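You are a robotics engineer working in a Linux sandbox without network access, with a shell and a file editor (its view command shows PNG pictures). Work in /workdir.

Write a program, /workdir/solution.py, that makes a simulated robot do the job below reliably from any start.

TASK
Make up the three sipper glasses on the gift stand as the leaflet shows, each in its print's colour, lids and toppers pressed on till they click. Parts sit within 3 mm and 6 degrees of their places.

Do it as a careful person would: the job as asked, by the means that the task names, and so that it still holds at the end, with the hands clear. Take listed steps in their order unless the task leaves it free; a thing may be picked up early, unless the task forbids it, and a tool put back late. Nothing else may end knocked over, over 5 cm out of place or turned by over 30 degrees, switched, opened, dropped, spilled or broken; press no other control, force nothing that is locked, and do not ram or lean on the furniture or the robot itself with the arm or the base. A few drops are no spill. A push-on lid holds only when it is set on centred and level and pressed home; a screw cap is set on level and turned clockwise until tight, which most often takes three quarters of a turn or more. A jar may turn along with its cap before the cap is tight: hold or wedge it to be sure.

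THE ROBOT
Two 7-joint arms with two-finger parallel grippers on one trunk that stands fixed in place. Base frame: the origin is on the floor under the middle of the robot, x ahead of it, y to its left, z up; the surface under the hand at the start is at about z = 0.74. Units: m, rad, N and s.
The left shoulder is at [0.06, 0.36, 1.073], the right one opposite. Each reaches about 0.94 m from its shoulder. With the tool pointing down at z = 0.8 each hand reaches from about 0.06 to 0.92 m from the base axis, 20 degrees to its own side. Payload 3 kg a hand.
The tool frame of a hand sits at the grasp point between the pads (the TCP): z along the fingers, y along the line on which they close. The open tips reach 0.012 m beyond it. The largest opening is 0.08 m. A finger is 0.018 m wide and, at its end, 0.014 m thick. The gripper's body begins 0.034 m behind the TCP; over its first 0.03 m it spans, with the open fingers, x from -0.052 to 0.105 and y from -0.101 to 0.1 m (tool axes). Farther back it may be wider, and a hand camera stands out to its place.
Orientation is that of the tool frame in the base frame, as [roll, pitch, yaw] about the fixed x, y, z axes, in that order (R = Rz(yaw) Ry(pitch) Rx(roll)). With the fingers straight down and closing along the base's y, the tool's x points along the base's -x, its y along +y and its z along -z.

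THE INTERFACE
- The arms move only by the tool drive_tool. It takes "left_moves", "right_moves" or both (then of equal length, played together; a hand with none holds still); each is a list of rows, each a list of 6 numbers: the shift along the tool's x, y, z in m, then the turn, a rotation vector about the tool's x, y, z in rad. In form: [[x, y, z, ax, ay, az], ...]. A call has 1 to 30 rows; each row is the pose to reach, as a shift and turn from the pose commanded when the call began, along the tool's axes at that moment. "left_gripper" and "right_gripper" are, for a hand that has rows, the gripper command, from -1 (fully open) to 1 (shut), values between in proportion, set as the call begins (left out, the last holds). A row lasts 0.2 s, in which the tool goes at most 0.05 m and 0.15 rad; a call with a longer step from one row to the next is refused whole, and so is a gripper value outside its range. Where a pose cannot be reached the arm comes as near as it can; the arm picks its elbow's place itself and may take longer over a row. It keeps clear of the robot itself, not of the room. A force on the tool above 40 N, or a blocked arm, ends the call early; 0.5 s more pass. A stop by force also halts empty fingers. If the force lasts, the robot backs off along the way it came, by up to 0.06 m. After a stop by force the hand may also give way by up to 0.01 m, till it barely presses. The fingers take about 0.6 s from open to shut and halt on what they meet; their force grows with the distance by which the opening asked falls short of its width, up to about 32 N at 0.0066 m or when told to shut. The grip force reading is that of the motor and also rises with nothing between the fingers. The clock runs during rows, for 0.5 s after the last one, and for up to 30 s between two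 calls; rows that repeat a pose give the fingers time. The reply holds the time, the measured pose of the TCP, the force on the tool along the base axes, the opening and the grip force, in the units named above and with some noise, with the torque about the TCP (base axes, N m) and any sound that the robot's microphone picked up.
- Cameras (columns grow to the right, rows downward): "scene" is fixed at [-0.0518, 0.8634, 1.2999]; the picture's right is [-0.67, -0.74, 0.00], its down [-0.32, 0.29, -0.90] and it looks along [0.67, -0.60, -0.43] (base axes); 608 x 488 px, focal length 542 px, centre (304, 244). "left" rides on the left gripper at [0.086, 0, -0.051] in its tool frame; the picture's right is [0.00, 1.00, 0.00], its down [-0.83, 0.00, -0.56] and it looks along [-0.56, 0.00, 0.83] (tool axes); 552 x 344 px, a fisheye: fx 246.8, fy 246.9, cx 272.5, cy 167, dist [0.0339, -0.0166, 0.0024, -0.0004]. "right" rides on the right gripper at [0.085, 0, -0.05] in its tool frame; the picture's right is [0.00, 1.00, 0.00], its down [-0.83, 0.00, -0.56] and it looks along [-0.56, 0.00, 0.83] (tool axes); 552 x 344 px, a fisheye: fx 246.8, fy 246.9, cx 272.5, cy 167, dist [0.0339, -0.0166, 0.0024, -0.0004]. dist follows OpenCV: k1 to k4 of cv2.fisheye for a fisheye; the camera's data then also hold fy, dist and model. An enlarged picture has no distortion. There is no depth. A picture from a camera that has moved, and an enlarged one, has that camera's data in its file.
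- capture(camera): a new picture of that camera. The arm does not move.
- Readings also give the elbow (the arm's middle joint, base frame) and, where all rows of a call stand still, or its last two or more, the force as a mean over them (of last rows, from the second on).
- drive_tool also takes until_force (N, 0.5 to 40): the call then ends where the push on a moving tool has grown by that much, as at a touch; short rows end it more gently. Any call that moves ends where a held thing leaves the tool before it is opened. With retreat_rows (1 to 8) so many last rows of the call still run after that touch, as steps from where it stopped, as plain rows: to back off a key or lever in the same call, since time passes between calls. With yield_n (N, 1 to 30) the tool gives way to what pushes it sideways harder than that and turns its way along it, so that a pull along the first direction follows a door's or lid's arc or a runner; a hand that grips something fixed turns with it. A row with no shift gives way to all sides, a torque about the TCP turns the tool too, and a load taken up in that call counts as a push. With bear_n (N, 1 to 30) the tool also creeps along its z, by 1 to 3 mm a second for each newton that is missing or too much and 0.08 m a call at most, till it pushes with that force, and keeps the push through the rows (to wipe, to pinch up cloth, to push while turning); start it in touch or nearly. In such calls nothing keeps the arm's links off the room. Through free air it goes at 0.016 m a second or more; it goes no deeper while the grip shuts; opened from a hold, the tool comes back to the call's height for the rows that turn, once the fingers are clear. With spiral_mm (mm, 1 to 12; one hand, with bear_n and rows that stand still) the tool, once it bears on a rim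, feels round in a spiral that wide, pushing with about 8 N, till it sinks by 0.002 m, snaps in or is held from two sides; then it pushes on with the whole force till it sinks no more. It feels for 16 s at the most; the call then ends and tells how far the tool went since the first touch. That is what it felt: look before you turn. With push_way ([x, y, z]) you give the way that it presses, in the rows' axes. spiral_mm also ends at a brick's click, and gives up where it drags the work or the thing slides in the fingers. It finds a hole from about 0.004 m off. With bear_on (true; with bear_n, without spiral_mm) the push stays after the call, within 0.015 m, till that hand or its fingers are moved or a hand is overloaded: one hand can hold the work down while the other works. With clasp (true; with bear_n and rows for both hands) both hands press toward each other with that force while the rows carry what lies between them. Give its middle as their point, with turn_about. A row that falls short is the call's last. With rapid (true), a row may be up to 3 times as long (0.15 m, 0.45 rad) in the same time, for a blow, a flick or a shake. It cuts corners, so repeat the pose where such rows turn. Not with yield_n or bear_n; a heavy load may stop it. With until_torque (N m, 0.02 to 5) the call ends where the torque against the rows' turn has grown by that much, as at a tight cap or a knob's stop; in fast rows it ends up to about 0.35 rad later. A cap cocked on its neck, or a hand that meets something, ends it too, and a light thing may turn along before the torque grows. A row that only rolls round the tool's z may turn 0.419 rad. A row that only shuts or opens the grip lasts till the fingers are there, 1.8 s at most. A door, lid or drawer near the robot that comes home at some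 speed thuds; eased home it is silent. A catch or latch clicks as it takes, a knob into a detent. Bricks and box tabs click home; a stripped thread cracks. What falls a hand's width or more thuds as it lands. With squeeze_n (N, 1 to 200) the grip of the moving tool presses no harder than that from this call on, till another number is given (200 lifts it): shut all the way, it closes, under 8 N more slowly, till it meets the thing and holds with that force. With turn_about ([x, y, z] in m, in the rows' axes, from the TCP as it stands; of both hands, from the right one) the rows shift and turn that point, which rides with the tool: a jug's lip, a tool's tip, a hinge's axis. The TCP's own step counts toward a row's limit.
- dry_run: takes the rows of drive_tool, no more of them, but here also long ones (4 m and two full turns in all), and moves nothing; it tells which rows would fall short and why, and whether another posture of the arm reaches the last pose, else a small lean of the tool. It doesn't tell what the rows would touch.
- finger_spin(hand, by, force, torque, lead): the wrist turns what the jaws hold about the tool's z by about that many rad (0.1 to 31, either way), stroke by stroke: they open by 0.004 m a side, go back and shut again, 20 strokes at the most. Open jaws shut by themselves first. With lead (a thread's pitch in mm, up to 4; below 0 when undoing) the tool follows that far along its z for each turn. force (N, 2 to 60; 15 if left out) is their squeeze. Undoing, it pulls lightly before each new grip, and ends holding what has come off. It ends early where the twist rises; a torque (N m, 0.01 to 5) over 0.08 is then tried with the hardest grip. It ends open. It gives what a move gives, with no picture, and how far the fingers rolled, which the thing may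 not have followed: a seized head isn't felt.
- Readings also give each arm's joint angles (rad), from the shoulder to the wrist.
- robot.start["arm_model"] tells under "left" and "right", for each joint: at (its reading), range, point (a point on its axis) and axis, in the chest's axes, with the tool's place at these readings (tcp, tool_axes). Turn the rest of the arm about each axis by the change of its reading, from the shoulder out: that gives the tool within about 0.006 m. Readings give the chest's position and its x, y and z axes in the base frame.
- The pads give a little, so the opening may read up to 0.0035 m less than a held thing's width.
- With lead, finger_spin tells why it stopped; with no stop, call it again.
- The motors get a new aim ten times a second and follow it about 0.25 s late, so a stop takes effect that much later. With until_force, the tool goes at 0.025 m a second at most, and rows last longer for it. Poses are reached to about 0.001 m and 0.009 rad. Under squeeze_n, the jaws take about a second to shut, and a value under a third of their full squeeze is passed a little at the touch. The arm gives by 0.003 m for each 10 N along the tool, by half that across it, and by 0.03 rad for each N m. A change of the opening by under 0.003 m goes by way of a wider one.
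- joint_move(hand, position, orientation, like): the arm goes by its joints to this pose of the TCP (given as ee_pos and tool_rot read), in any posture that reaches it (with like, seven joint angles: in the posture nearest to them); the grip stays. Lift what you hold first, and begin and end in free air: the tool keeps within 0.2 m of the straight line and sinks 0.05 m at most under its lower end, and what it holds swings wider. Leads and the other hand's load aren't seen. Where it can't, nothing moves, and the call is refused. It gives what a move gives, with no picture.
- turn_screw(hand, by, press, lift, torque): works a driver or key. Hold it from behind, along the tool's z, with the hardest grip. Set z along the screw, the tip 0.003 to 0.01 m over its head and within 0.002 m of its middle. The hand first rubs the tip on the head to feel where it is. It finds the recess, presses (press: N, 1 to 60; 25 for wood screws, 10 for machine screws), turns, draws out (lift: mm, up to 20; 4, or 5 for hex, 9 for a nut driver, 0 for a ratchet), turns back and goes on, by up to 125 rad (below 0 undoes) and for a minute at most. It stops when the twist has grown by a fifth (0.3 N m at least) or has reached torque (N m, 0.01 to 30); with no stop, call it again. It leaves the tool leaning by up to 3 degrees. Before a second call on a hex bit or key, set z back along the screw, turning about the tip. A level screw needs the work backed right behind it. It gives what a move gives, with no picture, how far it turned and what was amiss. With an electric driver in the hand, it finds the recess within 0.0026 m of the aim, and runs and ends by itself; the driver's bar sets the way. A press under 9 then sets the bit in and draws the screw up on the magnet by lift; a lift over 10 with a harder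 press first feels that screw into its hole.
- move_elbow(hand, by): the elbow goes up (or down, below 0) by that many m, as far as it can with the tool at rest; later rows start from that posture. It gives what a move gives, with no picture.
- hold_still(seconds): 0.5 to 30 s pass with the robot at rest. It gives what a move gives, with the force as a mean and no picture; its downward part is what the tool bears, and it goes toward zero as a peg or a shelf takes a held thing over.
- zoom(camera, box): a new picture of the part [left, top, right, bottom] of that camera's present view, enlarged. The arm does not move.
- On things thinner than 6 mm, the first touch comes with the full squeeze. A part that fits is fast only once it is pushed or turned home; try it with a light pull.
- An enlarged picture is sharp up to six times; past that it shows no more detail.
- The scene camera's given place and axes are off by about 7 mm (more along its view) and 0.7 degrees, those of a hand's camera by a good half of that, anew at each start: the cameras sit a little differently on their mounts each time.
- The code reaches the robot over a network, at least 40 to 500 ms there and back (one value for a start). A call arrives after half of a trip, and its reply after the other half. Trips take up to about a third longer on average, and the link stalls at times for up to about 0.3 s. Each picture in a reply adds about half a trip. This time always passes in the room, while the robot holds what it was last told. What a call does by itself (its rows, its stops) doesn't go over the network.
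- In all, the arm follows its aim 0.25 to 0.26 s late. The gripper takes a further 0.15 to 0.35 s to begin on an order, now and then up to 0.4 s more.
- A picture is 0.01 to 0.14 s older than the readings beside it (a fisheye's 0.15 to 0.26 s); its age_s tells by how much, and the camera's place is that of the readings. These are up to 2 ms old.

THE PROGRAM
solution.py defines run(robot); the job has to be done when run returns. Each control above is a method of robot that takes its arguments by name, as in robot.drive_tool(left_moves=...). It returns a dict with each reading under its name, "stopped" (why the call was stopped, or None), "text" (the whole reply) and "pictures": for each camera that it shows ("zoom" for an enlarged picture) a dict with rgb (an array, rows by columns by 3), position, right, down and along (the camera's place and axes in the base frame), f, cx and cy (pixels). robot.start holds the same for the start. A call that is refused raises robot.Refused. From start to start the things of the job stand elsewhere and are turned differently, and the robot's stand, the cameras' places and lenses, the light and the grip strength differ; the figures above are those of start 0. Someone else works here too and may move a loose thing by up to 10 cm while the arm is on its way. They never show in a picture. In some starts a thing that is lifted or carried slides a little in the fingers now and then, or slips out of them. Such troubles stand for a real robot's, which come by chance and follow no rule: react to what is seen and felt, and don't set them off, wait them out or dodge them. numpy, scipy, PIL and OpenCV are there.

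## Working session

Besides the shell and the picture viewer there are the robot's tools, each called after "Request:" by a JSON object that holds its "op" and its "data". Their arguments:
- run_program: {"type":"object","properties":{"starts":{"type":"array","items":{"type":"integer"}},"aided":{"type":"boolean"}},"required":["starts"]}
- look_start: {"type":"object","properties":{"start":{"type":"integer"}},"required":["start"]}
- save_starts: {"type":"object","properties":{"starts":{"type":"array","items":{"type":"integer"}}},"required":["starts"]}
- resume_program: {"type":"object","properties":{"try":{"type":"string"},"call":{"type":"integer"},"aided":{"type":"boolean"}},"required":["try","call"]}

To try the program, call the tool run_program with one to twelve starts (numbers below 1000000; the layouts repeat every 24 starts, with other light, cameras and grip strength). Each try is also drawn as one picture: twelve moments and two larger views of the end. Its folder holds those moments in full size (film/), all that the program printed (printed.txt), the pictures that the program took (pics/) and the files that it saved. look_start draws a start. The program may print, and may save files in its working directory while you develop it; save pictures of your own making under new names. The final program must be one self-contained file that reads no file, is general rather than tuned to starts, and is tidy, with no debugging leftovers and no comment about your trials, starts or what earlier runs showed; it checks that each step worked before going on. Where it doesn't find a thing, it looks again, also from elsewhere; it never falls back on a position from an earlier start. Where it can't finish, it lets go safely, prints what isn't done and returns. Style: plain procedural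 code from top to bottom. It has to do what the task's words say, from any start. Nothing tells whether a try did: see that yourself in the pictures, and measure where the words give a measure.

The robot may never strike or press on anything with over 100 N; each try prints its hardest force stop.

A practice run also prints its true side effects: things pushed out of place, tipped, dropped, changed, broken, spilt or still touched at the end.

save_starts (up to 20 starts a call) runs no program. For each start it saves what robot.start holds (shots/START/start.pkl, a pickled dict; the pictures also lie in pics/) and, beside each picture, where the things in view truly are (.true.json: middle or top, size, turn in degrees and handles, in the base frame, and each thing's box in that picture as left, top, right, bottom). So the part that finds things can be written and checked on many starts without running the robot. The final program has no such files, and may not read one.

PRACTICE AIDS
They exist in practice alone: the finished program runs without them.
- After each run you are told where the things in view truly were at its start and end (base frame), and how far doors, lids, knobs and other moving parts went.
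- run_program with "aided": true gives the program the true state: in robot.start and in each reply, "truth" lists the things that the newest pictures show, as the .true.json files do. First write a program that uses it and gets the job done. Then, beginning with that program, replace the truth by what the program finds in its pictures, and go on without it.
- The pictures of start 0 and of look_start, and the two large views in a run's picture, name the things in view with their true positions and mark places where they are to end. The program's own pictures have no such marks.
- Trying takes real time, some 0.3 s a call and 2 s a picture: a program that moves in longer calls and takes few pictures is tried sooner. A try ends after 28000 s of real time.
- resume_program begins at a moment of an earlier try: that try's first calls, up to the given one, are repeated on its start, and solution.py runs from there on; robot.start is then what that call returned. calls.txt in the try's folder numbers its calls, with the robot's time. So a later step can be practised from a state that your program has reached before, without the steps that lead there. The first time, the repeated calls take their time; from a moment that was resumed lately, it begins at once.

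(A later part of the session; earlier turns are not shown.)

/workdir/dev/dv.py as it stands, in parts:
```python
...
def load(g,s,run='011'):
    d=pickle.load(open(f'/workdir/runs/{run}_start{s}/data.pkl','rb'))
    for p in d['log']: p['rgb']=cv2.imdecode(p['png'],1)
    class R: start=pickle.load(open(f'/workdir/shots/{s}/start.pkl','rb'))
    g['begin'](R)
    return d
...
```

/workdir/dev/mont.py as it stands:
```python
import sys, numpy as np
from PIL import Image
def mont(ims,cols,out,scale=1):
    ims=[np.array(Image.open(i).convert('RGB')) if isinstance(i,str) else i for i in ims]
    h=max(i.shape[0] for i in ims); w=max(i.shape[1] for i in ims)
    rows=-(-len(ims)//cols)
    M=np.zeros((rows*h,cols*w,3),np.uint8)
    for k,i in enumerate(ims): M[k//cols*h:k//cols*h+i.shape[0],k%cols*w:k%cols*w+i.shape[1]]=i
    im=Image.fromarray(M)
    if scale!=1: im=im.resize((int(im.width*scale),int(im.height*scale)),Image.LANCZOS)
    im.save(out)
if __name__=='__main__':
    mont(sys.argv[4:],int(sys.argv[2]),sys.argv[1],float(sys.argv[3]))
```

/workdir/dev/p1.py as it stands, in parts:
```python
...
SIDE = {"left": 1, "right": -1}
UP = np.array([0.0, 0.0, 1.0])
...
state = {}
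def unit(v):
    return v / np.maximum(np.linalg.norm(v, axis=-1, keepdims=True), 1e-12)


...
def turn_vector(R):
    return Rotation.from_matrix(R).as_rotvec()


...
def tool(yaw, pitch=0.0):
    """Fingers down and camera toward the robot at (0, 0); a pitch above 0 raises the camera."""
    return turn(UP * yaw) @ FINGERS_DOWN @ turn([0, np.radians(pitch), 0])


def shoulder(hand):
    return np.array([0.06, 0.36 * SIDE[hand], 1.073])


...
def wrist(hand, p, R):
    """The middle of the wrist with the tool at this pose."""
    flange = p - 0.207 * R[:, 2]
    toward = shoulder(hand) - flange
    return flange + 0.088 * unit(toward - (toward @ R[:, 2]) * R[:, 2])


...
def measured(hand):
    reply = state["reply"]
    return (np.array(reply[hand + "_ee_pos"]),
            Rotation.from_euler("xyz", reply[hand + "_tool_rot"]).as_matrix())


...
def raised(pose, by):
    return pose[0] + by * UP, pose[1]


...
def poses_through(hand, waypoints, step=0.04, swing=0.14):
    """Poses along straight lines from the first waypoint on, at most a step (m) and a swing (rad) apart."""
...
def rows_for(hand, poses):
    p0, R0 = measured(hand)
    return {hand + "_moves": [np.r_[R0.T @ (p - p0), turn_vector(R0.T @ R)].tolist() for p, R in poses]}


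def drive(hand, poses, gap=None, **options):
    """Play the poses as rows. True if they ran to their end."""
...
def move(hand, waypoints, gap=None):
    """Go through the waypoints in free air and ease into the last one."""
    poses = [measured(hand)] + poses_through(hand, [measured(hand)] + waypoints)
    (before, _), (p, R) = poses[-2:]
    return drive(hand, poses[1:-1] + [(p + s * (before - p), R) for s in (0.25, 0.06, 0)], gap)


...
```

```bash
cd /workdir; ls runs/016_start6/film; ./py -c "
from dv import *
mont(['shots/3/pics/000_scene.png','shots/5/pics/000_scene.png','shots/6/pics/000_scene.png']+sorted(glob.glob('runs/016_start6/film/*.png'))[-3:],3,'/tmp/a.png',0.9)"; grep -a -n -B6 -A3 'arm was blocked' runs/016_start6/log.txt | head -24 | cut -c1-170
```

```text
00_0s.png
01_25s.png
02_92s.png
03_116s.png
04_182s.png
05_264s.png
06_327s.png
07_452s.png
08_560s.png
09_691s.png
10_952s.png
11_1017s.png
126-1607  879   support pur straw sc47 tilt0.3 err[-1.2 -0.6 -0.6]/0 shift [-0.1  0.1 -0.2] d066
127-1613  883   grip pur topper sc44 tilt0.2 err[-1.4 -0.2 -0.5]/1 shift [0.  0.2 0.3] turn 0.2 d067
128-1613  883   support pur straw sc43 tilt0.4 err[-1.3 -0.8 -0.6]/0 shift [-0.1 -0.1  0. ] d068
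129-1623  890   PUSH ('topper', 'purple') True [0.6 0.2 0.4] snap [-0.2, -0.7, 0.5]
130-1629  895   sits True pur topper sc59 tilt0.4 err[-1.6 -0.7 -0.1]/0 off [-1.1 -0.3  1.2]
131-1629  895 PICK ('topper', 'pink') 
132:1633  895 !! drive: stopped in row 16 (right hand): the arm was blocked; the commanded pose is now the measured one 
133-1633  900 !! move failed right [ 0.36 -0.38  1.08] [ 0.426 -0.265  1.08 ] gap 0.0369 
134:1636  900 !! drive: stopped in row 4 (right hand): the arm was blocked; the commanded pose is now the measured one 
135-1636  903 !! move failed right [ 0.36 -0.38  1.08] [ 0.414 -0.289  1.08 ] gap 0.0369 
136-1650  914   examine left pin topper sc58 tilt0.6 err[-0.6 -0.8 -0.2]/0 moved 1.6 d069
137-1660  926   picked ('topper', 'pink') left -35/-10 > -10/-10 ('straw', 'pink') gap 0.0257 off [-0.2  0.3 -0.9] held [0.5 0.  5.1]
--
139-1669  931   support pin straw sc54 tilt0.2 err[-0.6 -0.4  0.2]/0 shift [-0.1  0.2 -0.6] d071
140-1676  935   grip pin topper sc42 tilt0.6 err[-1.1  0.1 -0.1]/0 shift [-0.1 -0.   0.2] turn 0.5 d072
141-1676  935   support pin straw sc44 tilt0.2 err[-0.6 -0.8  0.2]/0 shift [ 0.  -0.4 -0. ] d073
142-1685  943   PUSH ('topper', 'pink') True [ 0.3 -0.3  0.4] snap [-0.3, -0.1, 1.2]
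143-1693  947   sits True pin topper sc59 tilt0.2 err[-0.9 -0.9  0.8]/0 off [-0.4 -0.3  1.2]
144-1693  947 PICK ('topper', 'yellow') 
145:1698  952 !! drive: stopped in row 3 (right hand): the arm was blocked; the commanded pose is now the measured one 
146-1698  953 !! move failed right [ 0.36 -0.38  1.08] [ 0.4   -0.311  1.08 ] gap 0.0369 
147:1704  953 !! drive: stopped in row 2 (right hand): the arm was blocked; the commanded pose is now the measured one 
148-1704  957 !! move failed right [ 0.719 -0.135  1.08 ] [ 0.405 -0.309  1.078] gap 0.0397 
149:1706  957 !! drive: stopped in row 2 (right hand): the arm was blocked; the commanded pose is now the measured one 
```

View /tmp/a.png

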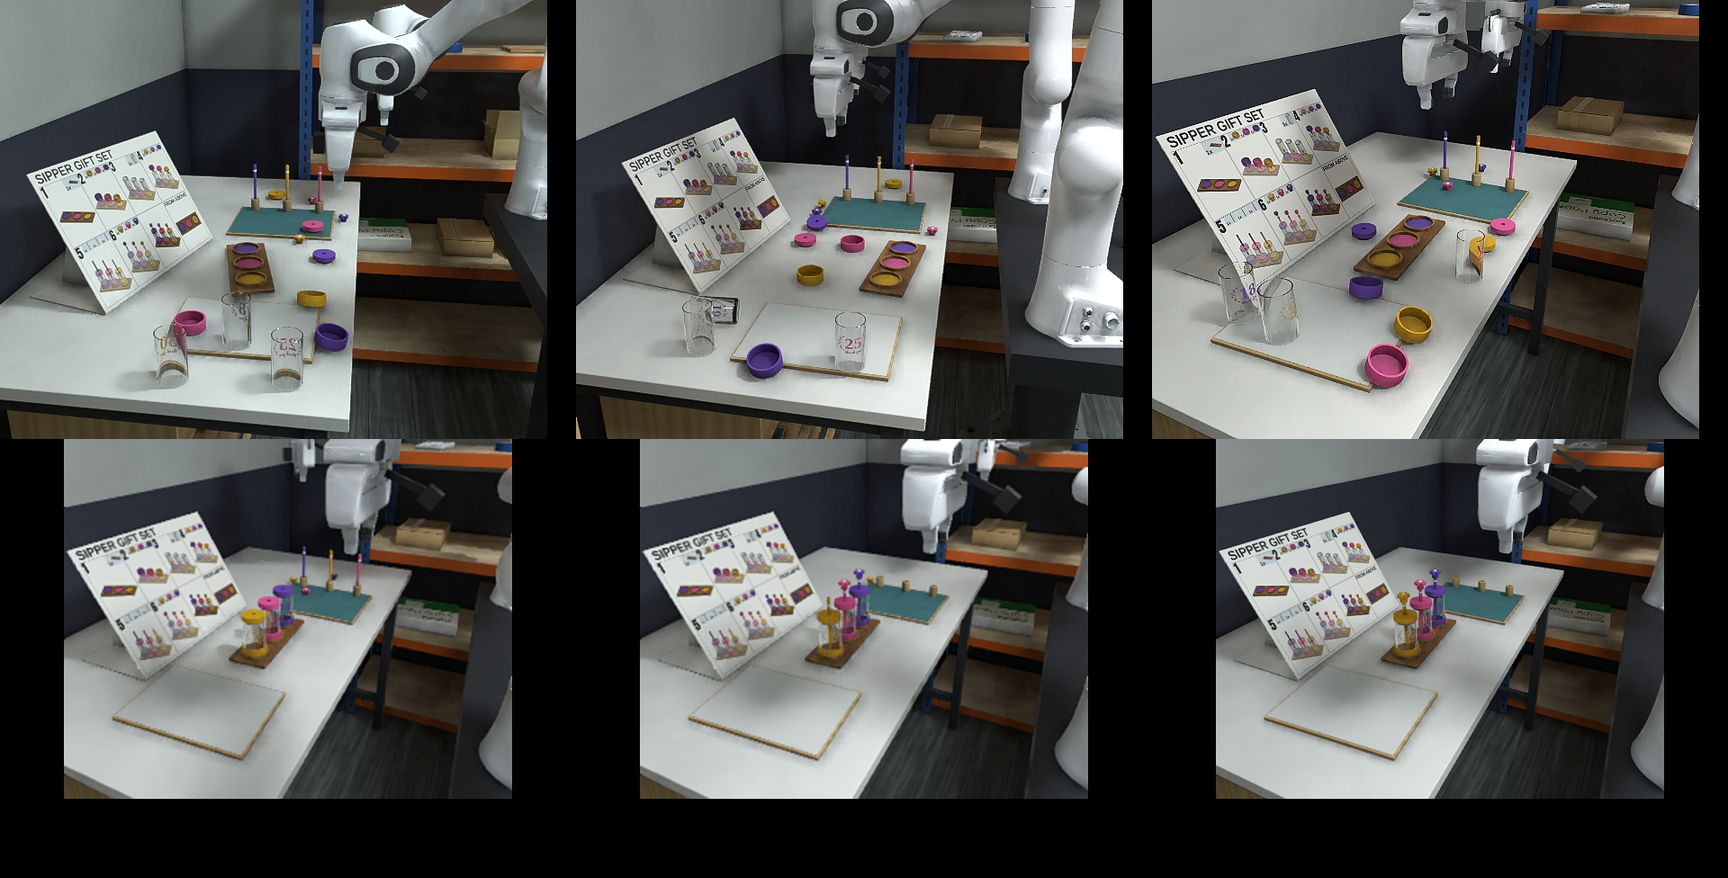

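```bash
cd /workdir; grep -n -E ' (89[0-9]|90[0-4])\.[0-9] s' runs/016_start6/calls.txt | tail -12; cat dev/base0.py | head -30; ./py -c "
import pickle
s=pickle.load(open('shots/6/start.pkl','rb')); m=s['arm_model']['right']
print(s.keys()); print({k:v for k,v in m.items()})"
```

```text
506:506 890.7 s drive_tool
507:507 892.5 s drive_tool
508:508 893.8 s drive_tool
509:509 895.1 s drive_tool
510:510 895.3 s zoom
511:511 900.5 s drive_tool
512:512 900.9 s dry_run
513:513 901.2 s dry_run
514:514 903.8 s drive_tool
515:515 904.4 s dry_run
import time, pickle
import numpy as np, cv2
from scipy.spatial.transform import Rotation as Rot
S={}
def pose(r,h):
    return np.array(r[h+'_ee_pos']), Rot.from_euler('xyz',r[h+'_tool_rot']).as_matrix()
def tool(yaw=0,pitch=0):
    # yaw 0: camera toward the robot
    return Rot.from_euler('z',yaw,degrees=True).as_matrix()@np.diag([-1.,1,-1])@Rot.from_euler('y',pitch,degrees=True).as_matrix()
def init(robot):
    S['robot']=robot; S['r']=robot.start
    for h in('left','right'): S[h]=pose(robot.start,h)
def go(h,p,R=None,step=0.04,hold=0,**kw):
    p0,R0=S[h]
    if R is None: R=R0
    p=np.array(p,float)
    d=R0.T@(p-p0); w=Rot.from_matrix(R0.T@R).as_rotvec()
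    n=int(max(1,np.ceil(np.linalg.norm(d)/step-1e-6),np.ceil(np.linalg.norm(w)/0.14)))
    rows=[list(np.r_[d,w]*(i+1)/n) for i in range(n)]
    rows+=[rows[-1]]*hold
    if 'grip' in kw: kw[h+'_gripper']=kw.pop('grip')
    t=time.time()
    r=S['robot'].drive_tool(**{h+'_moves':rows},**kw)
    S['r']=r
    pm,Rm=pose(r,h)
    S[h]=(pm,Rm) if r['stopped'] else (p,R)
    if S.get('v',1): print(h[0],pm.round(4),'err',((pm-p)*1000).round(1),'F',r[h+'_ft_force'],'gap',r[h+'_finger_gap'],'stop',(r['stopped'] or '')[:70],r.get('heard',''))
    return r
def things(r,name): return [t for t in r['truth'] if t['name']==name]
CAM=np.array([0.086,0,-0.051]); CAMR=np.array([[0,1,0],[-0.8262,0,-0.5633],[-0.5633,0,0.8262]]).T
dict_keys(['stopped', 'text', 'clock', 'left_ee_pos', 'left_tool_rot', 'left_ft_force', 'left_torque', 'left_finger_gap', 'left_gripper_force', 'left_joint angles', 'left_elbow', 'right_ee_pos', 'right_tool_rot', 'right_ft_force', 'right_torque', 'right_finger_gap', 'right_gripper_force', 'right_joint angles', 'right_elbow', 'chest position', 'chest axes', 'pictures', 'arm_model'])
{'at': [0.13282, -0.0377, 0.08762, 2.18027, 0.00384, 0.99903, 0.21817], 'range': [[-2.86234, 2.86234], [-1.72788, 1.72788], [-2.86234, 2.86234], [0.10472, 3.03687], [-2.86234, 2.86234], [-0.57596, 3.12414], [-3.64774, 2.07694]], 'point': [[0.06, -0.36, 0.0], [0.06, -0.36, 0.0], [0.0482, -0.3616, 0.3158], [0.1287, -0.3435, 0.3189], [0.4874, -0.2637, 0.1804], [0.4874, -0.2637, 0.1804], [0.5733, -0.2446, 0.0734]], 'axis': [[0.0, 0.0, 1.0], [-0.1324, 0.9912, 0.0], [-0.0373, -0.005, 0.9993], [-0.2186, 0.9758, -0.0033], [0.821, 0.182, -0.5412], [-0.2166, 0.9763, -0.0001], [0.0, -0.0001, -1.0]], 'slides': [False, False, False, False, False, False, False], 'tcp': [0.5733, -0.2446, -0.0266], 'tool_axes':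 [[-1.0, -0.0001, 0.0], [-0.0001, 1.0, -0.0001], [0.0, -0.0001, -1.0]]}
```

```bash
cd /workdir; cat > /tmp/x.py <<'P'
def show(r,h='right'):
    print(np.round(r[h+'_ee_pos'],3),np.round(r[h+'_tool_rot'],2),'q',r[h+'_joint angles'],'el',r[h+'_elbow'],(r['stopped'] or '')[:90])
def run(machine):
    global robot
    robot=machine; state.update(reply=robot.start,heard='')
    h='right'; show(robot.start)
    pose=np.array([0.36,-0.38,1.08]),tool(0)
    poses=poses_through(h,[measured(h),raised(measured(h),0.1),pose])
    print(robot.dry_run(**rows_for(h,poses[:30])))
    for i in range(0,len(poses),4):
        ok=drive(h,poses[i:i+4]); show(state['reply'])
        if not ok: print(state['reply']['text']); break
    state['reply']=robot.move_elbow(hand=h,by=0.3); show(state['reply']); print(state['reply']['text'][:300])
    ok=move(h,[pose]); show(state['reply'])
P
cat dev/p1.py /tmp/x.py > solution.py
```

```text
(no output)
```

Request:
{"op": "resume_program", "data": {"try": "016_start6", "call": 509}}

```text
start 6: the program ran to its end; ended at 898 s after 7 calls; force stops 0; side effects: none; picture: runs/017_start6/film.png
truly, at the start (base frame, m): gift stand middle [0.622, 0.183, 0.749], turned 93.0 degrees; purple glass boot middle [0.598, 0.367, 0.759], turned 120.0 degrees; sipper glass middle [0.74, 0.507, 0.792], turned -101.0 degrees; purple straw middle [0.686, -0.175, 0.815], turned 0.0 degrees; pink glass boot middle [0.473, 0.516, 0.758], turned 52.0 degrees; sipper glass middle [0.461, 0.23, 0.783], turned -100.0 degrees; pink straw middle [0.506, -0.175, 0.815], turned 0.0 degrees; yellow glass boot middle [0.48, 0.421, 0.759], turned 96.0 degrees; sipper glass middle [0.653, 0.518, 0.792], turned -71.0 degrees; yellow straw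 middle [0.596, -0.175, 0.815], turned 0.0 degrees; purple sipper lid middle [0.719, 0.178, 0.749], turned -170.0 degrees; purple straw topper middle [0.626, -0.3, 0.749], turned -144.0 degrees; pink sipper lid middle [0.458, 0.031, 0.75], turned -24.0 degrees; pink straw topper middle [0.65, -0.113, 0.758], turned -134.0 degrees; yellow sipper lid middle [0.475, 0.119, 0.749], turned -70.0 degrees; yellow straw topper middle [0.727, -0.188, 0.758], turned -9.0 degrees
truly, at the end (base frame, m): gift stand middle [0.622, 0.183, 0.749], turned 93.0 degrees; purple glass boot middle [0.625, 0.101, 0.763], turned 171.0 degrees; sipper glass middle [0.626, 0.101, 0.798], turned -143.0 degrees; purple straw middle [0.626, 0.101, 0.826], turned 16.0 degrees; pink glass boot middle [0.622, 0.184, 0.763], turned 17.0 degrees; sipper glass middle [0.622, 0.184, 0.798], turned -112.0 degrees; pink straw middle [0.566, 0.201, 0.799], turned 115.0 degrees; yellow glass boot middle [0.618, 0.265, 0.763], turned 58.0 degrees; sipper glass middle [0.617, 0.266, 0.798], turned -128.0 degrees; yellow straw middle [0.596, -0.176, 0.815], turned 0.0 degrees; purple sipper lid middle [0.626, 0.101, 0.843], turned -38.0 degrees; purple straw topper middle [0.609, 0.025, 0.749], turned 171.0 degrees; pink sipper lid middle [0.622, 0.184, 0.843], turned -1.0 degrees; pink straw topper middle [0.65, -0.114, 0.758], turned -134.0 degrees; yellow sipper lid middle [0.617, 0.266, 0.843], turned -52.0 degrees; yellow straw topper middle [0.727, -0.189, 0.758], turned -9.0 degrees
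[0.627 0.099 0.961] [-3.14 -0.01 -2.59] q [0.063, 0.929, 0.955, 1.307, -0.747, 1.286, 0.476] el [0.3372, -0.2759, 1.2253] 
{'stopped': None, 'text': 'every row is in reach', 'every row is in reach': '', 'pictures': {}}
[0.607 0.065 1.063] [ 3.14 -0.01 -2.62] q [-0.077, 0.731, 1.059, 1.401, -0.632, 1.381, 0.471] el [0.3062, -0.3068, 1.2801] 
[ 0.532 -0.072  1.068] [-3.14 -0.   -2.79] q [-0.902, 0.333, 1.553, 2.037, -0.377, 1.131, 0.468] el [0.1892, -0.3876, 1.37] 
[ 0.456 -0.208  1.075] [ 3.14 -0.01 -2.94] q [-1.662, 0.7, 2.166, 2.412, -0.593, 1.243, 0.656] el [0.115, -0.5336, 1.346] 
[ 0.432 -0.253  1.073] [-3.14 -0.   -3.  ] q [-1.826, 0.831, 2.246, 2.52, -0.642, 1.288, 0.675] el [0.074, -0.5692, 1.3257] stopped in row 3 (right hand): the arm was blocked; the commanded pose is now the measured
clock: 893.9
left_ee_pos: [0.3616, 0.3784, 1.1644]
left_tool_rot: [3.133, 0.0, -3.14]
left_ft_force: [-0.2, 1.1, -0.2]
left_torque: [-0.02, 0.01, 0.0]
left_finger_gap: 0.0185
left_gripper_force: 0.1
left_joint angles: [-0.405, -0.866, 0.253, 2.546, 0.183, 1.445, -0.26]
left_elbow: [-0.1039, 0.2657, 1.3385]
right_ee_pos: [0.4317, -0.2531, 1.0733]
right_tool_rot: [-3.141, -0.002, -2.995]
right_ft_force: [1.2, 0.7, -0.6]
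right_torque: [-0.05, 0.09, 0.0]
right_finger_gap: 0.0369
right_gripper_force: 0.0
right_joint angles: [-1.826, 0.831, 2.246, 2.52, -0.642, 1.288, 0.675]
right_elbow: [0.074, -0.5692, 1.3257]
right joints allow a turn about the tool's z of: [1.745, -4.712]
the right upper arm leant on something, up to 58 N
chest position: [0.0003, 0.0003, 1.073]
chest axes: [[1.0, -0.0002, -0.0002], [0.0002, 1.0, -0.0006], [0.0002, 0.0006, 1.0]]
stops so far: 1
stopped in row 3 (right hand): the arm was blocked; the commanded pose is now the measured one
[ 0.431 -0.254  1.073] [-3.14 -0.   -3.  ] q [-2.346, 0.564, 2.665, 2.557, -0.276, 1.114, 0.363] el [0.0132, -0.4639, 1.3775] 
clock: 895.3
left_ee_pos: [0.3611, 0.3783, 1.1647]
left_tool_rot: [3.133, 0.0, -3.138]
left_ft_force: [-0.6, 0.5, 0.1]
left_torque: [-0.02, 0.03, -0.02]
left_finger_gap: 0.0185
left_gripper_force: 0.0
left_joint angles: [-0.405, -0.866, 0.251, 2.546, 0.183, 1.445, -0.26]
left_elbow: [-0.1039, 0.2657
[ 0.37  -0.362  1.076] [-3.14  0.   -3.13] q [-2.412, 0.97, 2.512, 2.719, -0.525, 1.326, 0.463] el [-0.0729, -0.5452, 1.3098] stopped in row 5 (right hand): the arm was blocked; the commanded pose is now the measured
```

```bash
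cd /workdir; cat > /tmp/x.py <<'P'
import time
def swivel(h):
    r=state['reply']; w=unit(wrist(h,*measured(h))-shoulder(h)); e=np.array(r[h+'_elbow'])-shoulder(h)
    side=unit(np.cross(UP,w))*SIDE[h]; up=np.cross(w,side*SIDE[h])
    return np.degrees(np.arctan2(e@side,e@up))
def show(tag,h,goal=None):
    r=state['reply']; p,R=measured(h)
    print(tag,'%.1f'%r['clock'],p.round(2),'q',np.round(r[h+'_joint angles'],1),'el',np.round(r[h+'_elbow'],2),'sw %d'%swivel(h),(r['stopped'] or '')[:90], '' if goal is None else 'err %.1f %.1f'%(1000*np.linalg.norm(p-goal[0]),np.degrees(np.linalg.norm(turn_vector(R.T@goal[1])))))
def jm(h,pose,like):
    try:
        state['reply']=robot.joint_move(hand=h,position=pose[0].tolist(),orientation=Rotation.from_matrix(pose[1]).as_euler('xyz').tolist(),like=like)
        show('JM',h,pose)
    except robot.Refused as e: print('refused',e)
def run(machine):
    global robot
    robot=machine; state.update(reply=robot.start,heard='')
    h='left'; park=np.array([0.36,0.38,1.08]),tool(0); L=[0,-0.5,0,2.5,0,1.2,0]
    jm('right',(np.array([0.36,-0.38,1.08]),tool(0)),L)
    jm(h,park,L); print(state['reply']['text'][-200:])
    for ps in ([([.7,.45,1.],0,0),([.65,-.1,1.],-.7,10)], [([.5,.3,1.],1.57,0),([.5,.3,1.],1.57,45),([.7,.1,1.],-1.57,45)],[([.45,.3,1.],0,0),([.8,.4,1.],0,-25),([.45,0.,1.],-2.5,0)]):
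        for p,yaw,pitch in ps:
            pose=np.array(p),tool(yaw,pitch); move(h,[pose]); show('mv',h,pose)
        state['reply']=robot.move_elbow(hand=h,by=0.3); show('EL',h,pose)
        state['reply']=robot.move_elbow(hand=h,by=0.3); show('EL',h,pose)
        move(h,[raised(pose,0.03)]); show('mv',h)
        jm(h,park,L)
    jm(h,(np.array([.7,.1,1.]),tool(-1.57,45)),[-.4,0.5,0,1.7,0,1.2,1])
    jm(h,(np.array([.7,.15,1.]),tool(-1.57,45)),[-.4,0.5,0,1.7,0,1.2,1])
    jm(h,park,L)
    jm(h,(np.array([.5,-.25,1.]),tool(-1,0)),[-1,0.5,0,1.7,0,1.2,0])
    jm('right',(np.array([0.2,-0.42,1.0]),tool(0.6,-30)),L)
P
cat dev/p1.py /tmp/x.py > solution.py
```

```text
(no output)
```

Request:
{"op": "run_program", "data": {"starts": [6], "aided": true}}

```text
start 6: the program ran to its end; ended at 66 s after 28 calls; force stops 0; side effects: none; picture: runs/018_start6/film.png
truly, at the start (base frame, m): gift stand middle [0.622, 0.183, 0.749], turned 93.0 degrees; purple glass boot middle [0.598, 0.367, 0.759], turned 120.0 degrees; sipper glass middle [0.74, 0.507, 0.792], turned -101.0 degrees; purple straw middle [0.686, -0.175, 0.815], turned 0.0 degrees; pink glass boot middle [0.473, 0.516, 0.758], turned 52.0 degrees; sipper glass middle [0.461, 0.23, 0.783], turned -100.0 degrees; pink straw middle [0.506, -0.175, 0.815], turned 0.0 degrees; yellow glass boot middle [0.48, 0.421, 0.759], turned 96.0 degrees; sipper glass middle [0.653, 0.518, 0.792], turned -71.0 degrees; yellow straw middle [0.596, -0.175, 0.815], turned 0.0 degrees; purple sipper lid middle [0.719, 0.178, 0.749], turned -170.0 degrees; purple straw topper middle [0.626, -0.3, 0.749], turned -144.0 degrees; pink sipper lid middle [0.458, 0.031, 0.75], turned -24.0 degrees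; pink straw topper middle [0.65, -0.113, 0.758], turned -134.0 degrees; yellow sipper lid middle [0.475, 0.119, 0.749], turned -70.0 degrees; yellow straw topper middle [0.727, -0.188, 0.758], turned -9.0 degrees
truly, at the end (base frame, m): gift stand middle [0.622, 0.183, 0.749], turned 93.0 degrees; purple glass boot middle [0.598, 0.367, 0.759], turned 120.0 degrees; sipper glass middle [0.74, 0.507, 0.792], turned -101.0 degrees; purple straw middle [0.686, -0.175, 0.815], turned 0.0 degrees; pink glass boot middle [0.473, 0.516, 0.758], turned 52.0 degrees; sipper glass middle [0.461, 0.23, 0.783], turned -100.0 degrees; pink straw middle [0.506, -0.175, 0.815], turned 0.0 degrees; yellow glass boot middle [0.48, 0.421, 0.759], turned 96.0 degrees; sipper glass middle [0.653, 0.518, 0.792], turned -71.0 degrees; yellow straw middle [0.596, -0.175, 0.815], turned 0.0 degrees; purple sipper lid middle [0.719, 0.178, 0.749], turned -170.0 degrees; purple straw topper middle [0.626, -0.3, 0.749], turned -144.0 degrees; pink sipper lid middle [0.458, 0.031, 0.75], turned -24.0 degrees; pink straw topper middle [0.65, -0.113, 0.758], turned -134.0 degrees; yellow sipper lid middle [0.475, 0.119, 0.749], turned -70.0 degrees; yellow straw topper middle [0.727, -0.188, 0.758], turned -9.0 degrees
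], [-0.0001, 0.0, 1.0]]
mv 6.9 [0.7  0.45 1.  ] q [-0.1  0.4 -0.   1.8  0.   1.  -0.1] el [0.25 0.39 1.34] sw 0  err 0.9 0.1
mv 10.7 [ 0.65 -0.1   1.  ] q [ 0.6  1.   0.2  0.8 -0.2  1.6  0. ] el [0.31 0.18 1.19] sw 10  err 1.9 0.2
EL 11.5 [ 0.65 -0.1   1.  ] q [ 0.6  1.   0.2  0.8 -0.2  1.6  0. ] el [0.31 0.18 1.19] sw 10  err 2.0 0.2
EL 12.3 [ 0.65 -0.1   1.  ] q [ 0.6  1.   0.2  0.8 -0.2  1.6  0. ] el [0.31 0.18 1.19] sw 10  err 2.0 0.2
mv 13.6 [ 0.65 -0.1   1.03] q [ 0.6  1.   0.1  0.5 -0.1  1.7 -0. ] el [0.31 0.17 1.17] sw 12  
JM 17.9 [0.36 0.38 1.08] q [-0.1 -0.8  0.   2.8  0.   1.2 -0.1] el [-0.11  0.35  1.35] sw 0  err 0.4 0.3
mv 21.3 [0.5 0.3 1. ] q [-0.4 -0.2  0.5  2.5  0.1  0.9  1.6] el [0.07 0.32 1.4 ] sw -6  err 1.5 0.2
mv 23.4 [0.5 0.3 1. ] q [-0.3 -0.1  0.2  2.5  0.9  1.1  0.9] el [0.1  0.36 1.4 ] sw -2  err 1.3 0.2
mv 31.8 [0.7 0.1 1. ] q [ 0.4  0.9  0.4  1.  -0.9  1.8 -0.9] el [0.32 0.23 1.22] sw 21  err 1.4 0.3
EL 32.9 [0.7 0.1 1. ] q [ 0.5  0.8  0.1  1.  -0.7  1.8 -0.9] el [0.31 0.21 1.22] sw 9  err 2.2 0.4
EL 33.7 [0.7 0.1 1. ] q [ 0.5  0.8  0.1  1.  -0.7  1.8 -0.9] el [0.31 0.21 1.22] sw 8  err 1.8 0.3
mv 34.9 [0.7  0.1  1.03] q [ 0.5  0.8  0.1  1.  -0.7  1.8 -0.9] el [0.3  0.21 1.23] sw 8  
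JM 38.4 [0.36 0.38 1.08] q [-0.1 -0.8  0.   2.8  0.   1.2 -0.1] el [-0.11  0.34  1.35] sw 0  err 0.6 0.2
mv 40.2 [0.45 0.3  1.  ] q [ 0.  -0.4  0.2  2.7  0.1  0.9  0.1] el [0.02 0.35 1.4 ] sw -3  err 0.3 0.2
mv 43.1 [0.8 0.4 1. ] q [-0.1  0.5  0.1  1.7 -0.   0.5 -0.1] el [0.28 0.38 1.31] sw 2  err 2.0 0.3
mv 48.3 [0.45 0.   1.  ] q [ 0.2  0.   0.6  2.2 -0.   0.9 -1.7] el [0.14 0.3  1.39] sw 1  err 2.5 0.2
EL 49.1 [0.45 0.   1.  ] q [ 0.2  0.   0.6  2.2 -0.   0.9 -1.7] el [0.14 0.3  1.39] sw 1  err 2.6 0.3
EL 50.0 [0.45 0.   1.  ] q [ 0.2  0.   0.6  2.2 -0.   0.9 -1.7] el [0.14 0.3  1.39] sw 1  err 2.6 0.3
mv 51.1 [0.45 0.   1.03] q [ 0.2 -0.   0.6  2.2  0.   1.  -1.8] el [0.12 0.3  1.39] sw 0  
JM 54.2 [0.36 0.38 1.08] q [-0.1 -0.8  0.   2.8  0.   1.2 -0.1] el [-0.11  0.35  1.35] sw 0  err 0.3 0.3
JM 57.9 [0.7 0.1 1. ] q [ 0.1  1.1  1.   1.  -1.3  2.  -0.8] el [0.35 0.26 1.19] sw 48  err 0.5 0.2
JM 59.0 [0.7  0.15 1.  ] q [-0.1  1.   1.   1.2 -1.3  2.  -0.7] el [0.35 0.31 1.22] sw 47  err 0.4 0.2
JM 62.7 [0.36 0.38 1.08] q [-0.1 -0.8  0.   2.8  0.   1.2 -0.1] el [-0.12  0.35  1.35] sw 0  err 0.6 0.3
JM 66.3 [ 0.5  -0.25  1.  ] q [ 0.4  1.   1.   1.1 -0.8  1.4  0.3] el [0.3  0.19 1.21] sw 48  err 0.3 0.2
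refused it found no way there; nothing moved
```

```bash
cd /workdir && ls && cat mk && cat an && cat dev/p1*
```

```text
an
dev
mk
old
pics
py
runs
shots
solution.py
start0
#!/bin/bash
# ./mk [dbg]  builds solution.py
cd /workdir
python3 - "$@" <<'P'
import sys
parts=['p1','p2','p3','p4','p5']+sys.argv[1:]
open('solution.py','w').write('\n\n'.join(open(f'dev/{p}.py').read().strip('\n')+'\n' for p in parts))
P
python3 -m py_compile solution.py && wc -l solution.py; rm -rf __pycache__
#!/bin/bash
# ./an RUN START [max lines]  anomalies of a try
grep -a -E '^ *[0-9]+ +[0-9]+ (!|mount)' runs/$1_start$2/log.txt | sed -E "s/[(),']//g; s/ +/ /g; s/^ //" | cut -d' ' -f2- | cut -c1-${W:-150} | head -${3:-40}
"""Make up three sipper glasses on the gift stand, step by step as the leaflet shows."""
import functools
import itertools

import cv2
import numpy as np
from scipy import ndimage
from scipy.optimize import least_squares
from scipy.spatial import KDTree
from scipy.spatial.transform import Rotation

# ------------------------------------------------------------------ the robot

HANDS = ("left", "right")
SIDE = {"left": 1, "right": -1}
UP = np.array([0.0, 0.0, 1.0])
FINGERS_DOWN = np.diag([-1.0, 1.0, -1.0])
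OPEN = 0.08
ARM_REACH = 0.714                      # shoulder to wrist, a little short of stretched
WRIST_RANGE = np.radians([-205, 110])  # of the left hand; the right one is its mirror image

robot = None
state = {}


def unit(v):
    return v / np.maximum(np.linalg.norm(v, axis=-1, keepdims=True), 1e-12)


def turn(vector):
    return cv2.Rodrigues(np.asarray(vector, float))[0]


def turn_vector(R):
    return Rotation.from_matrix(R).as_rotvec()


def angle(a, b):
    return np.degrees(np.arccos(np.clip(unit(a) @ unit(b), -1, 1)))


def shortest_turn(a, b):
    """The rotation vector that takes direction a to direction b."""
    normal = np.cross(a, b)
    if np.linalg.norm(normal) < 1e-9:
        normal = np.cross(a, [0.6, 0.8, 0.01])
    return unit(normal) * np.radians(angle(a, b))


def heading(v):
    return np.arctan2(v[1], v[0])


def tool(yaw, pitch=0.0):
    """Fingers down and camera toward the robot at (0, 0); a pitch above 0 raises the camera."""
    return turn(UP * yaw) @ FINGERS_DOWN @ turn([0, np.radians(pitch), 0])


def shoulder(hand):
    return np.array([0.06, 0.36 * SIDE[hand], 1.073])


def lean_and_yaw(hand, p, R):
    """Split a tool orientation into a lean and a yaw, the yaw on the wrist's own branch."""
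    lean = shortest_turn(-UP, R[:, 2])
    yaw = heading(-(turn(lean).T @ R)[:, 0])
    middle = heading(p - shoulder(hand)) + SIDE[hand] * WRIST_RANGE.mean()
    return lean, middle + (yaw - middle + np.pi) % (2 * np.pi) - np.pi


def wrist(hand, p, R):
    """The middle of the wrist with the tool at this pose."""
    flange = p - 0.207 * R[:, 2]
    toward = shoulder(hand) - flange
    return flange + 0.088 * unit(toward - (toward @ R[:, 2]) * R[:, 2])


def stretch(hand, p, R):
    return np.linalg.norm(wrist(hand, p, R) - shoulder(hand))


def forearm_axes(hand, p, R):
    """Along the forearm toward the raised elbow, across it and up from it, as columns."""
    toward = shoulder(hand) - wrist(hand, p, R)
    length = np.linalg.norm(toward)
    bend = 0.21 + np.arccos(min((length ** 2 + 0.393 ** 2 - 0.327 ** 2) / (2 * length * 0.393), 1))
    return turn(UP * heading(toward)) @ turn([0, -np.arcsin(toward[2] / length) - bend, 0])


def wrist_turn(hand, p, R):
    return SIDE[hand] * (lean_and_yaw(hand, p, R)[1] - heading(p - shoulder(hand)))


def reaches(hand, p, R):
    return (0.25 < stretch(hand, p, R) < ARM_REACH
            and WRIST_RANGE[0] < wrist_turn(hand, p, R) < WRIST_RANGE[1])


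def within_reach(hand, p, R):
    """The pose, drawn in toward the shoulder as far as the arm needs."""
    while stretch(hand, p, R) > ARM_REACH:
        p = p + 0.002 * unit((shoulder(hand) - p) * [1, 1, 0])
    return p, R


def measured(hand):
    reply = state["reply"]
    return (np.array(reply[hand + "_ee_pos"]),
            Rotation.from_euler("xyz", reply[hand + "_tool_rot"]).as_matrix())


def finger_gap(hand):
    return state["reply"][hand + "_finger_gap"]


def raised(pose, by):
    return pose[0] + by * UP, pose[1]


def is_near(pose, other, distance, degrees):
    return (np.linalg.norm(pose[0] - other[0]) < distance
            and np.trace(pose[1].T @ other[1]) > 1 + 2 * np.cos(np.radians(degrees)))


def poses_through(hand, waypoints, step=0.04, swing=0.14):
    """Poses along straight lines from the first waypoint on, at most a step (m) and a swing (rad) apart."""
    poses = []
    for start, end in zip(waypoints, waypoints[1:]):
        (lean0, yaw0), (lean1, yaw1) = lean_and_yaw(hand, *start), lean_and_yaw(hand, *end)
        n = np.ceil(max(np.linalg.norm(end[0] - start[0]) / step,
                        (np.linalg.norm(lean1 - lean0) + abs(yaw1 - yaw0)) / swing) - 1e-3)
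        poses += [(start[0] + s / n * (end[0] - start[0]),
                   turn(lean0 + s / n * (lean1 - lean0)) @ tool(yaw0 + s / n * (yaw1 - yaw0)))
                  for s in np.arange(1, n + 1)]
    return poses or waypoints[-1:]


def rows_for(hand, poses):
    p0, R0 = measured(hand)
    return {hand + "_moves": [np.r_[R0.T @ (p - p0), turn_vector(R0.T @ R)].tolist() for p, R in poses]}


def drive(hand, poses, gap=None, **options):
    """Play the poses as rows. True if they ran to their end."""
    if gap is not None:
        options[hand + "_gripper"] = float(np.clip(1 - 2 * gap / OPEN, -1, 1))
    while poses:
        R0 = measured(hand)[1]
        count = next((i for i, (_, R) in enumerate(poses[:30]) if np.trace(R0.T @ R) < -0.8), 30)
        batch, poses = poses[:count], poses[count:]
        reply = state["reply"] = robot.drive_tool(**rows_for(hand, batch), **options)
        state["heard"] += str(reply.get("heard", ""))
        if reply["stopped"] or not is_near(measured(hand), batch[-1], 0.06 if poses else 0.015, 6):
            return False
        if poses:
            poses[:1] = poses_through(hand, [measured(hand), poses[0]])
    return True


def move(hand, waypoints, gap=None):
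    """Go through the waypoints in free air and ease into the last one."""
    poses = [measured(hand)] + poses_through(hand, [measured(hand)] + waypoints)
    (before, _), (p, R) = poses[-2:]
    return drive(hand, poses[1:-1] + [(p + s * (before - p), R) for s in (0.25, 0.06, 0)], gap)


def line_up(hand, point, target):
    """Bring a point of the tool frame over the target while sinking by 3 mm; the joints' steps average out."""
    for share in (1, 1 / 2, 1 / 3):
        p, R = measured(hand)
        drive(hand, [(p + (target - p - R @ point) * [share, share, 0] - 0.001 * UP, R)] * 2)


def lower(hand, depth, force):
    """Go straight down, gently. True if the tool touched something on the way."""
    start = measured(hand)
    return not drive(hand, poses_through(hand, [start, raised(start, -depth)], max(0.0015, depth / 29)),
                     until_force=force)


def set_fingers(hand, gap):
    drive(hand, [measured(hand)] * 3, gap)


def can_take(hand, pose):
    """Whether the arm can come down to the pose; unless that is plain, the robot is asked."""
    if (angle(pose[1][:, 2], -UP) < 21 and 0.4 < stretch(hand, *pose) < 0.7 and -2.3 < wrist_turn(hand, *pose) < 1.3
            and SIDE[hand] * pose[0][1] > -0.1):
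        return True
    poses = poses_through(hand, [measured(hand), raised(pose, 0.1), pose], 0.2, 0.6)
    return f"{hand} hand would fall short" not in robot.dry_run(**rows_for(hand, poses[:30]))


# ------------------------------------------------------------------ the hand cameras

def begin(machine):
    global robot
    robot = machine
    state.clear()
    state.update(reply=robot.start, heard="", mount={}, lens={}, mount_error={}, white={})
    for hand in HANDS:
        p, R = measured(hand)
        lens = state["lens"][hand] = robot.start["pictures"][hand]
        state["mount"][hand] = (R.T @ (lens["position"] - p), R.T @ camera_axes(lens))
        state["mount_error"][hand] = np.zeros(6)
        state["white"][hand] = table_white(lens["rgb"])


def table_white(rgb):
    """The camera's colour cast, from the bright and nearly grey pixels of the table."""
    pixels = rgb.reshape(-1, 3).astype(np.float32) + 1
    grey = pixels[pixels.min(1) > 0.72 * pixels.max(1)]
    white = np.median(grey[grey.sum(1) > np.percentile(grey.sum(1), 60)], axis=0)
    return (white / white.max()).astype(np.float32)


def camera_axes(picture):
    u, _, vt = np.linalg.svd(np.array([picture["right"], picture["down"], picture["along"]]).T)
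    return u @ vt


def fisheye_pixels(hand, pose, points):
    """Where the points would show in the hand's fisheye with the tool at this pose."""
    lens, (offset, axes) = state["lens"][hand], state["mount"][hand]
    q = ((np.atleast_2d(points) - pose[0]) @ pose[1] - offset) @ axes
    off_axis = np.arctan2(np.hypot(q[:, 0], q[:, 1]), q[:, 2])
    bent = off_axis * np.polyval(np.r_[lens["dist"][::-1], 1], off_axis ** 2)
    return [lens["cx"], lens["cy"]] + lens["f"] * bent[:, None] * unit(q[:, :2])


def zoom(hand, box):
    """An enlarged picture, with the tool's pose and opening at the time."""
    picture = robot.zoom(camera=hand, box=[int(round(x)) for x in box])["pictures"]["zoom"]
    return dict(picture, hand=hand, pose=measured(hand), gap=finger_gap(hand),
                axes=camera_axes(picture))


def zoom_on(hand, points, margin):
    """An enlarged picture of the points and the margin (m) around them."""
    around = np.atleast_2d(points)[:, None] + margin * np.vstack([np.eye(3), -np.eye(3)])
    pixels = fisheye_pixels(hand, measured(hand), around.reshape(-1, 3))
    low, high = pixels.min(0), pixels.max(0)
    size = np.array(state["lens"][hand]["rgb"].shape[1::-1])
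    half = np.clip((high - low).max() / 2, 46, 150)
    middle = np.clip((low + high) / 2, half, size - half)
    return zoom(hand, np.r_[middle - half, middle + half])


def camera(picture):
    """The true place and axes of the camera, as far as its mount has been measured."""
    error = state["mount_error"][picture["hand"]]
    return picture["position"] + picture["axes"] @ error[:3], picture["axes"] @ turn(error[3:])


def project(picture, points):
    place, axes = camera(picture)
    q = (points - place) @ axes
    return picture["f"] * q[..., :2] / np.maximum(q[..., 2:], 1e-3) + [picture["cx"], picture["cy"]]


def rays(picture, pixels):
    flat = (np.asarray(pixels, float) - [picture["cx"], picture["cy"]]) / picture["f"]
    return unit(np.concatenate([flat, np.ones_like(flat[..., :1])], -1)) @ camera(picture)[1].T


def at_height(picture, pixels, z):
    place, way = camera(picture)[0], rays(picture, pixels)
    return place + way * (z - place[2]) / np.minimum(way[..., 2:], -1e-3)
```

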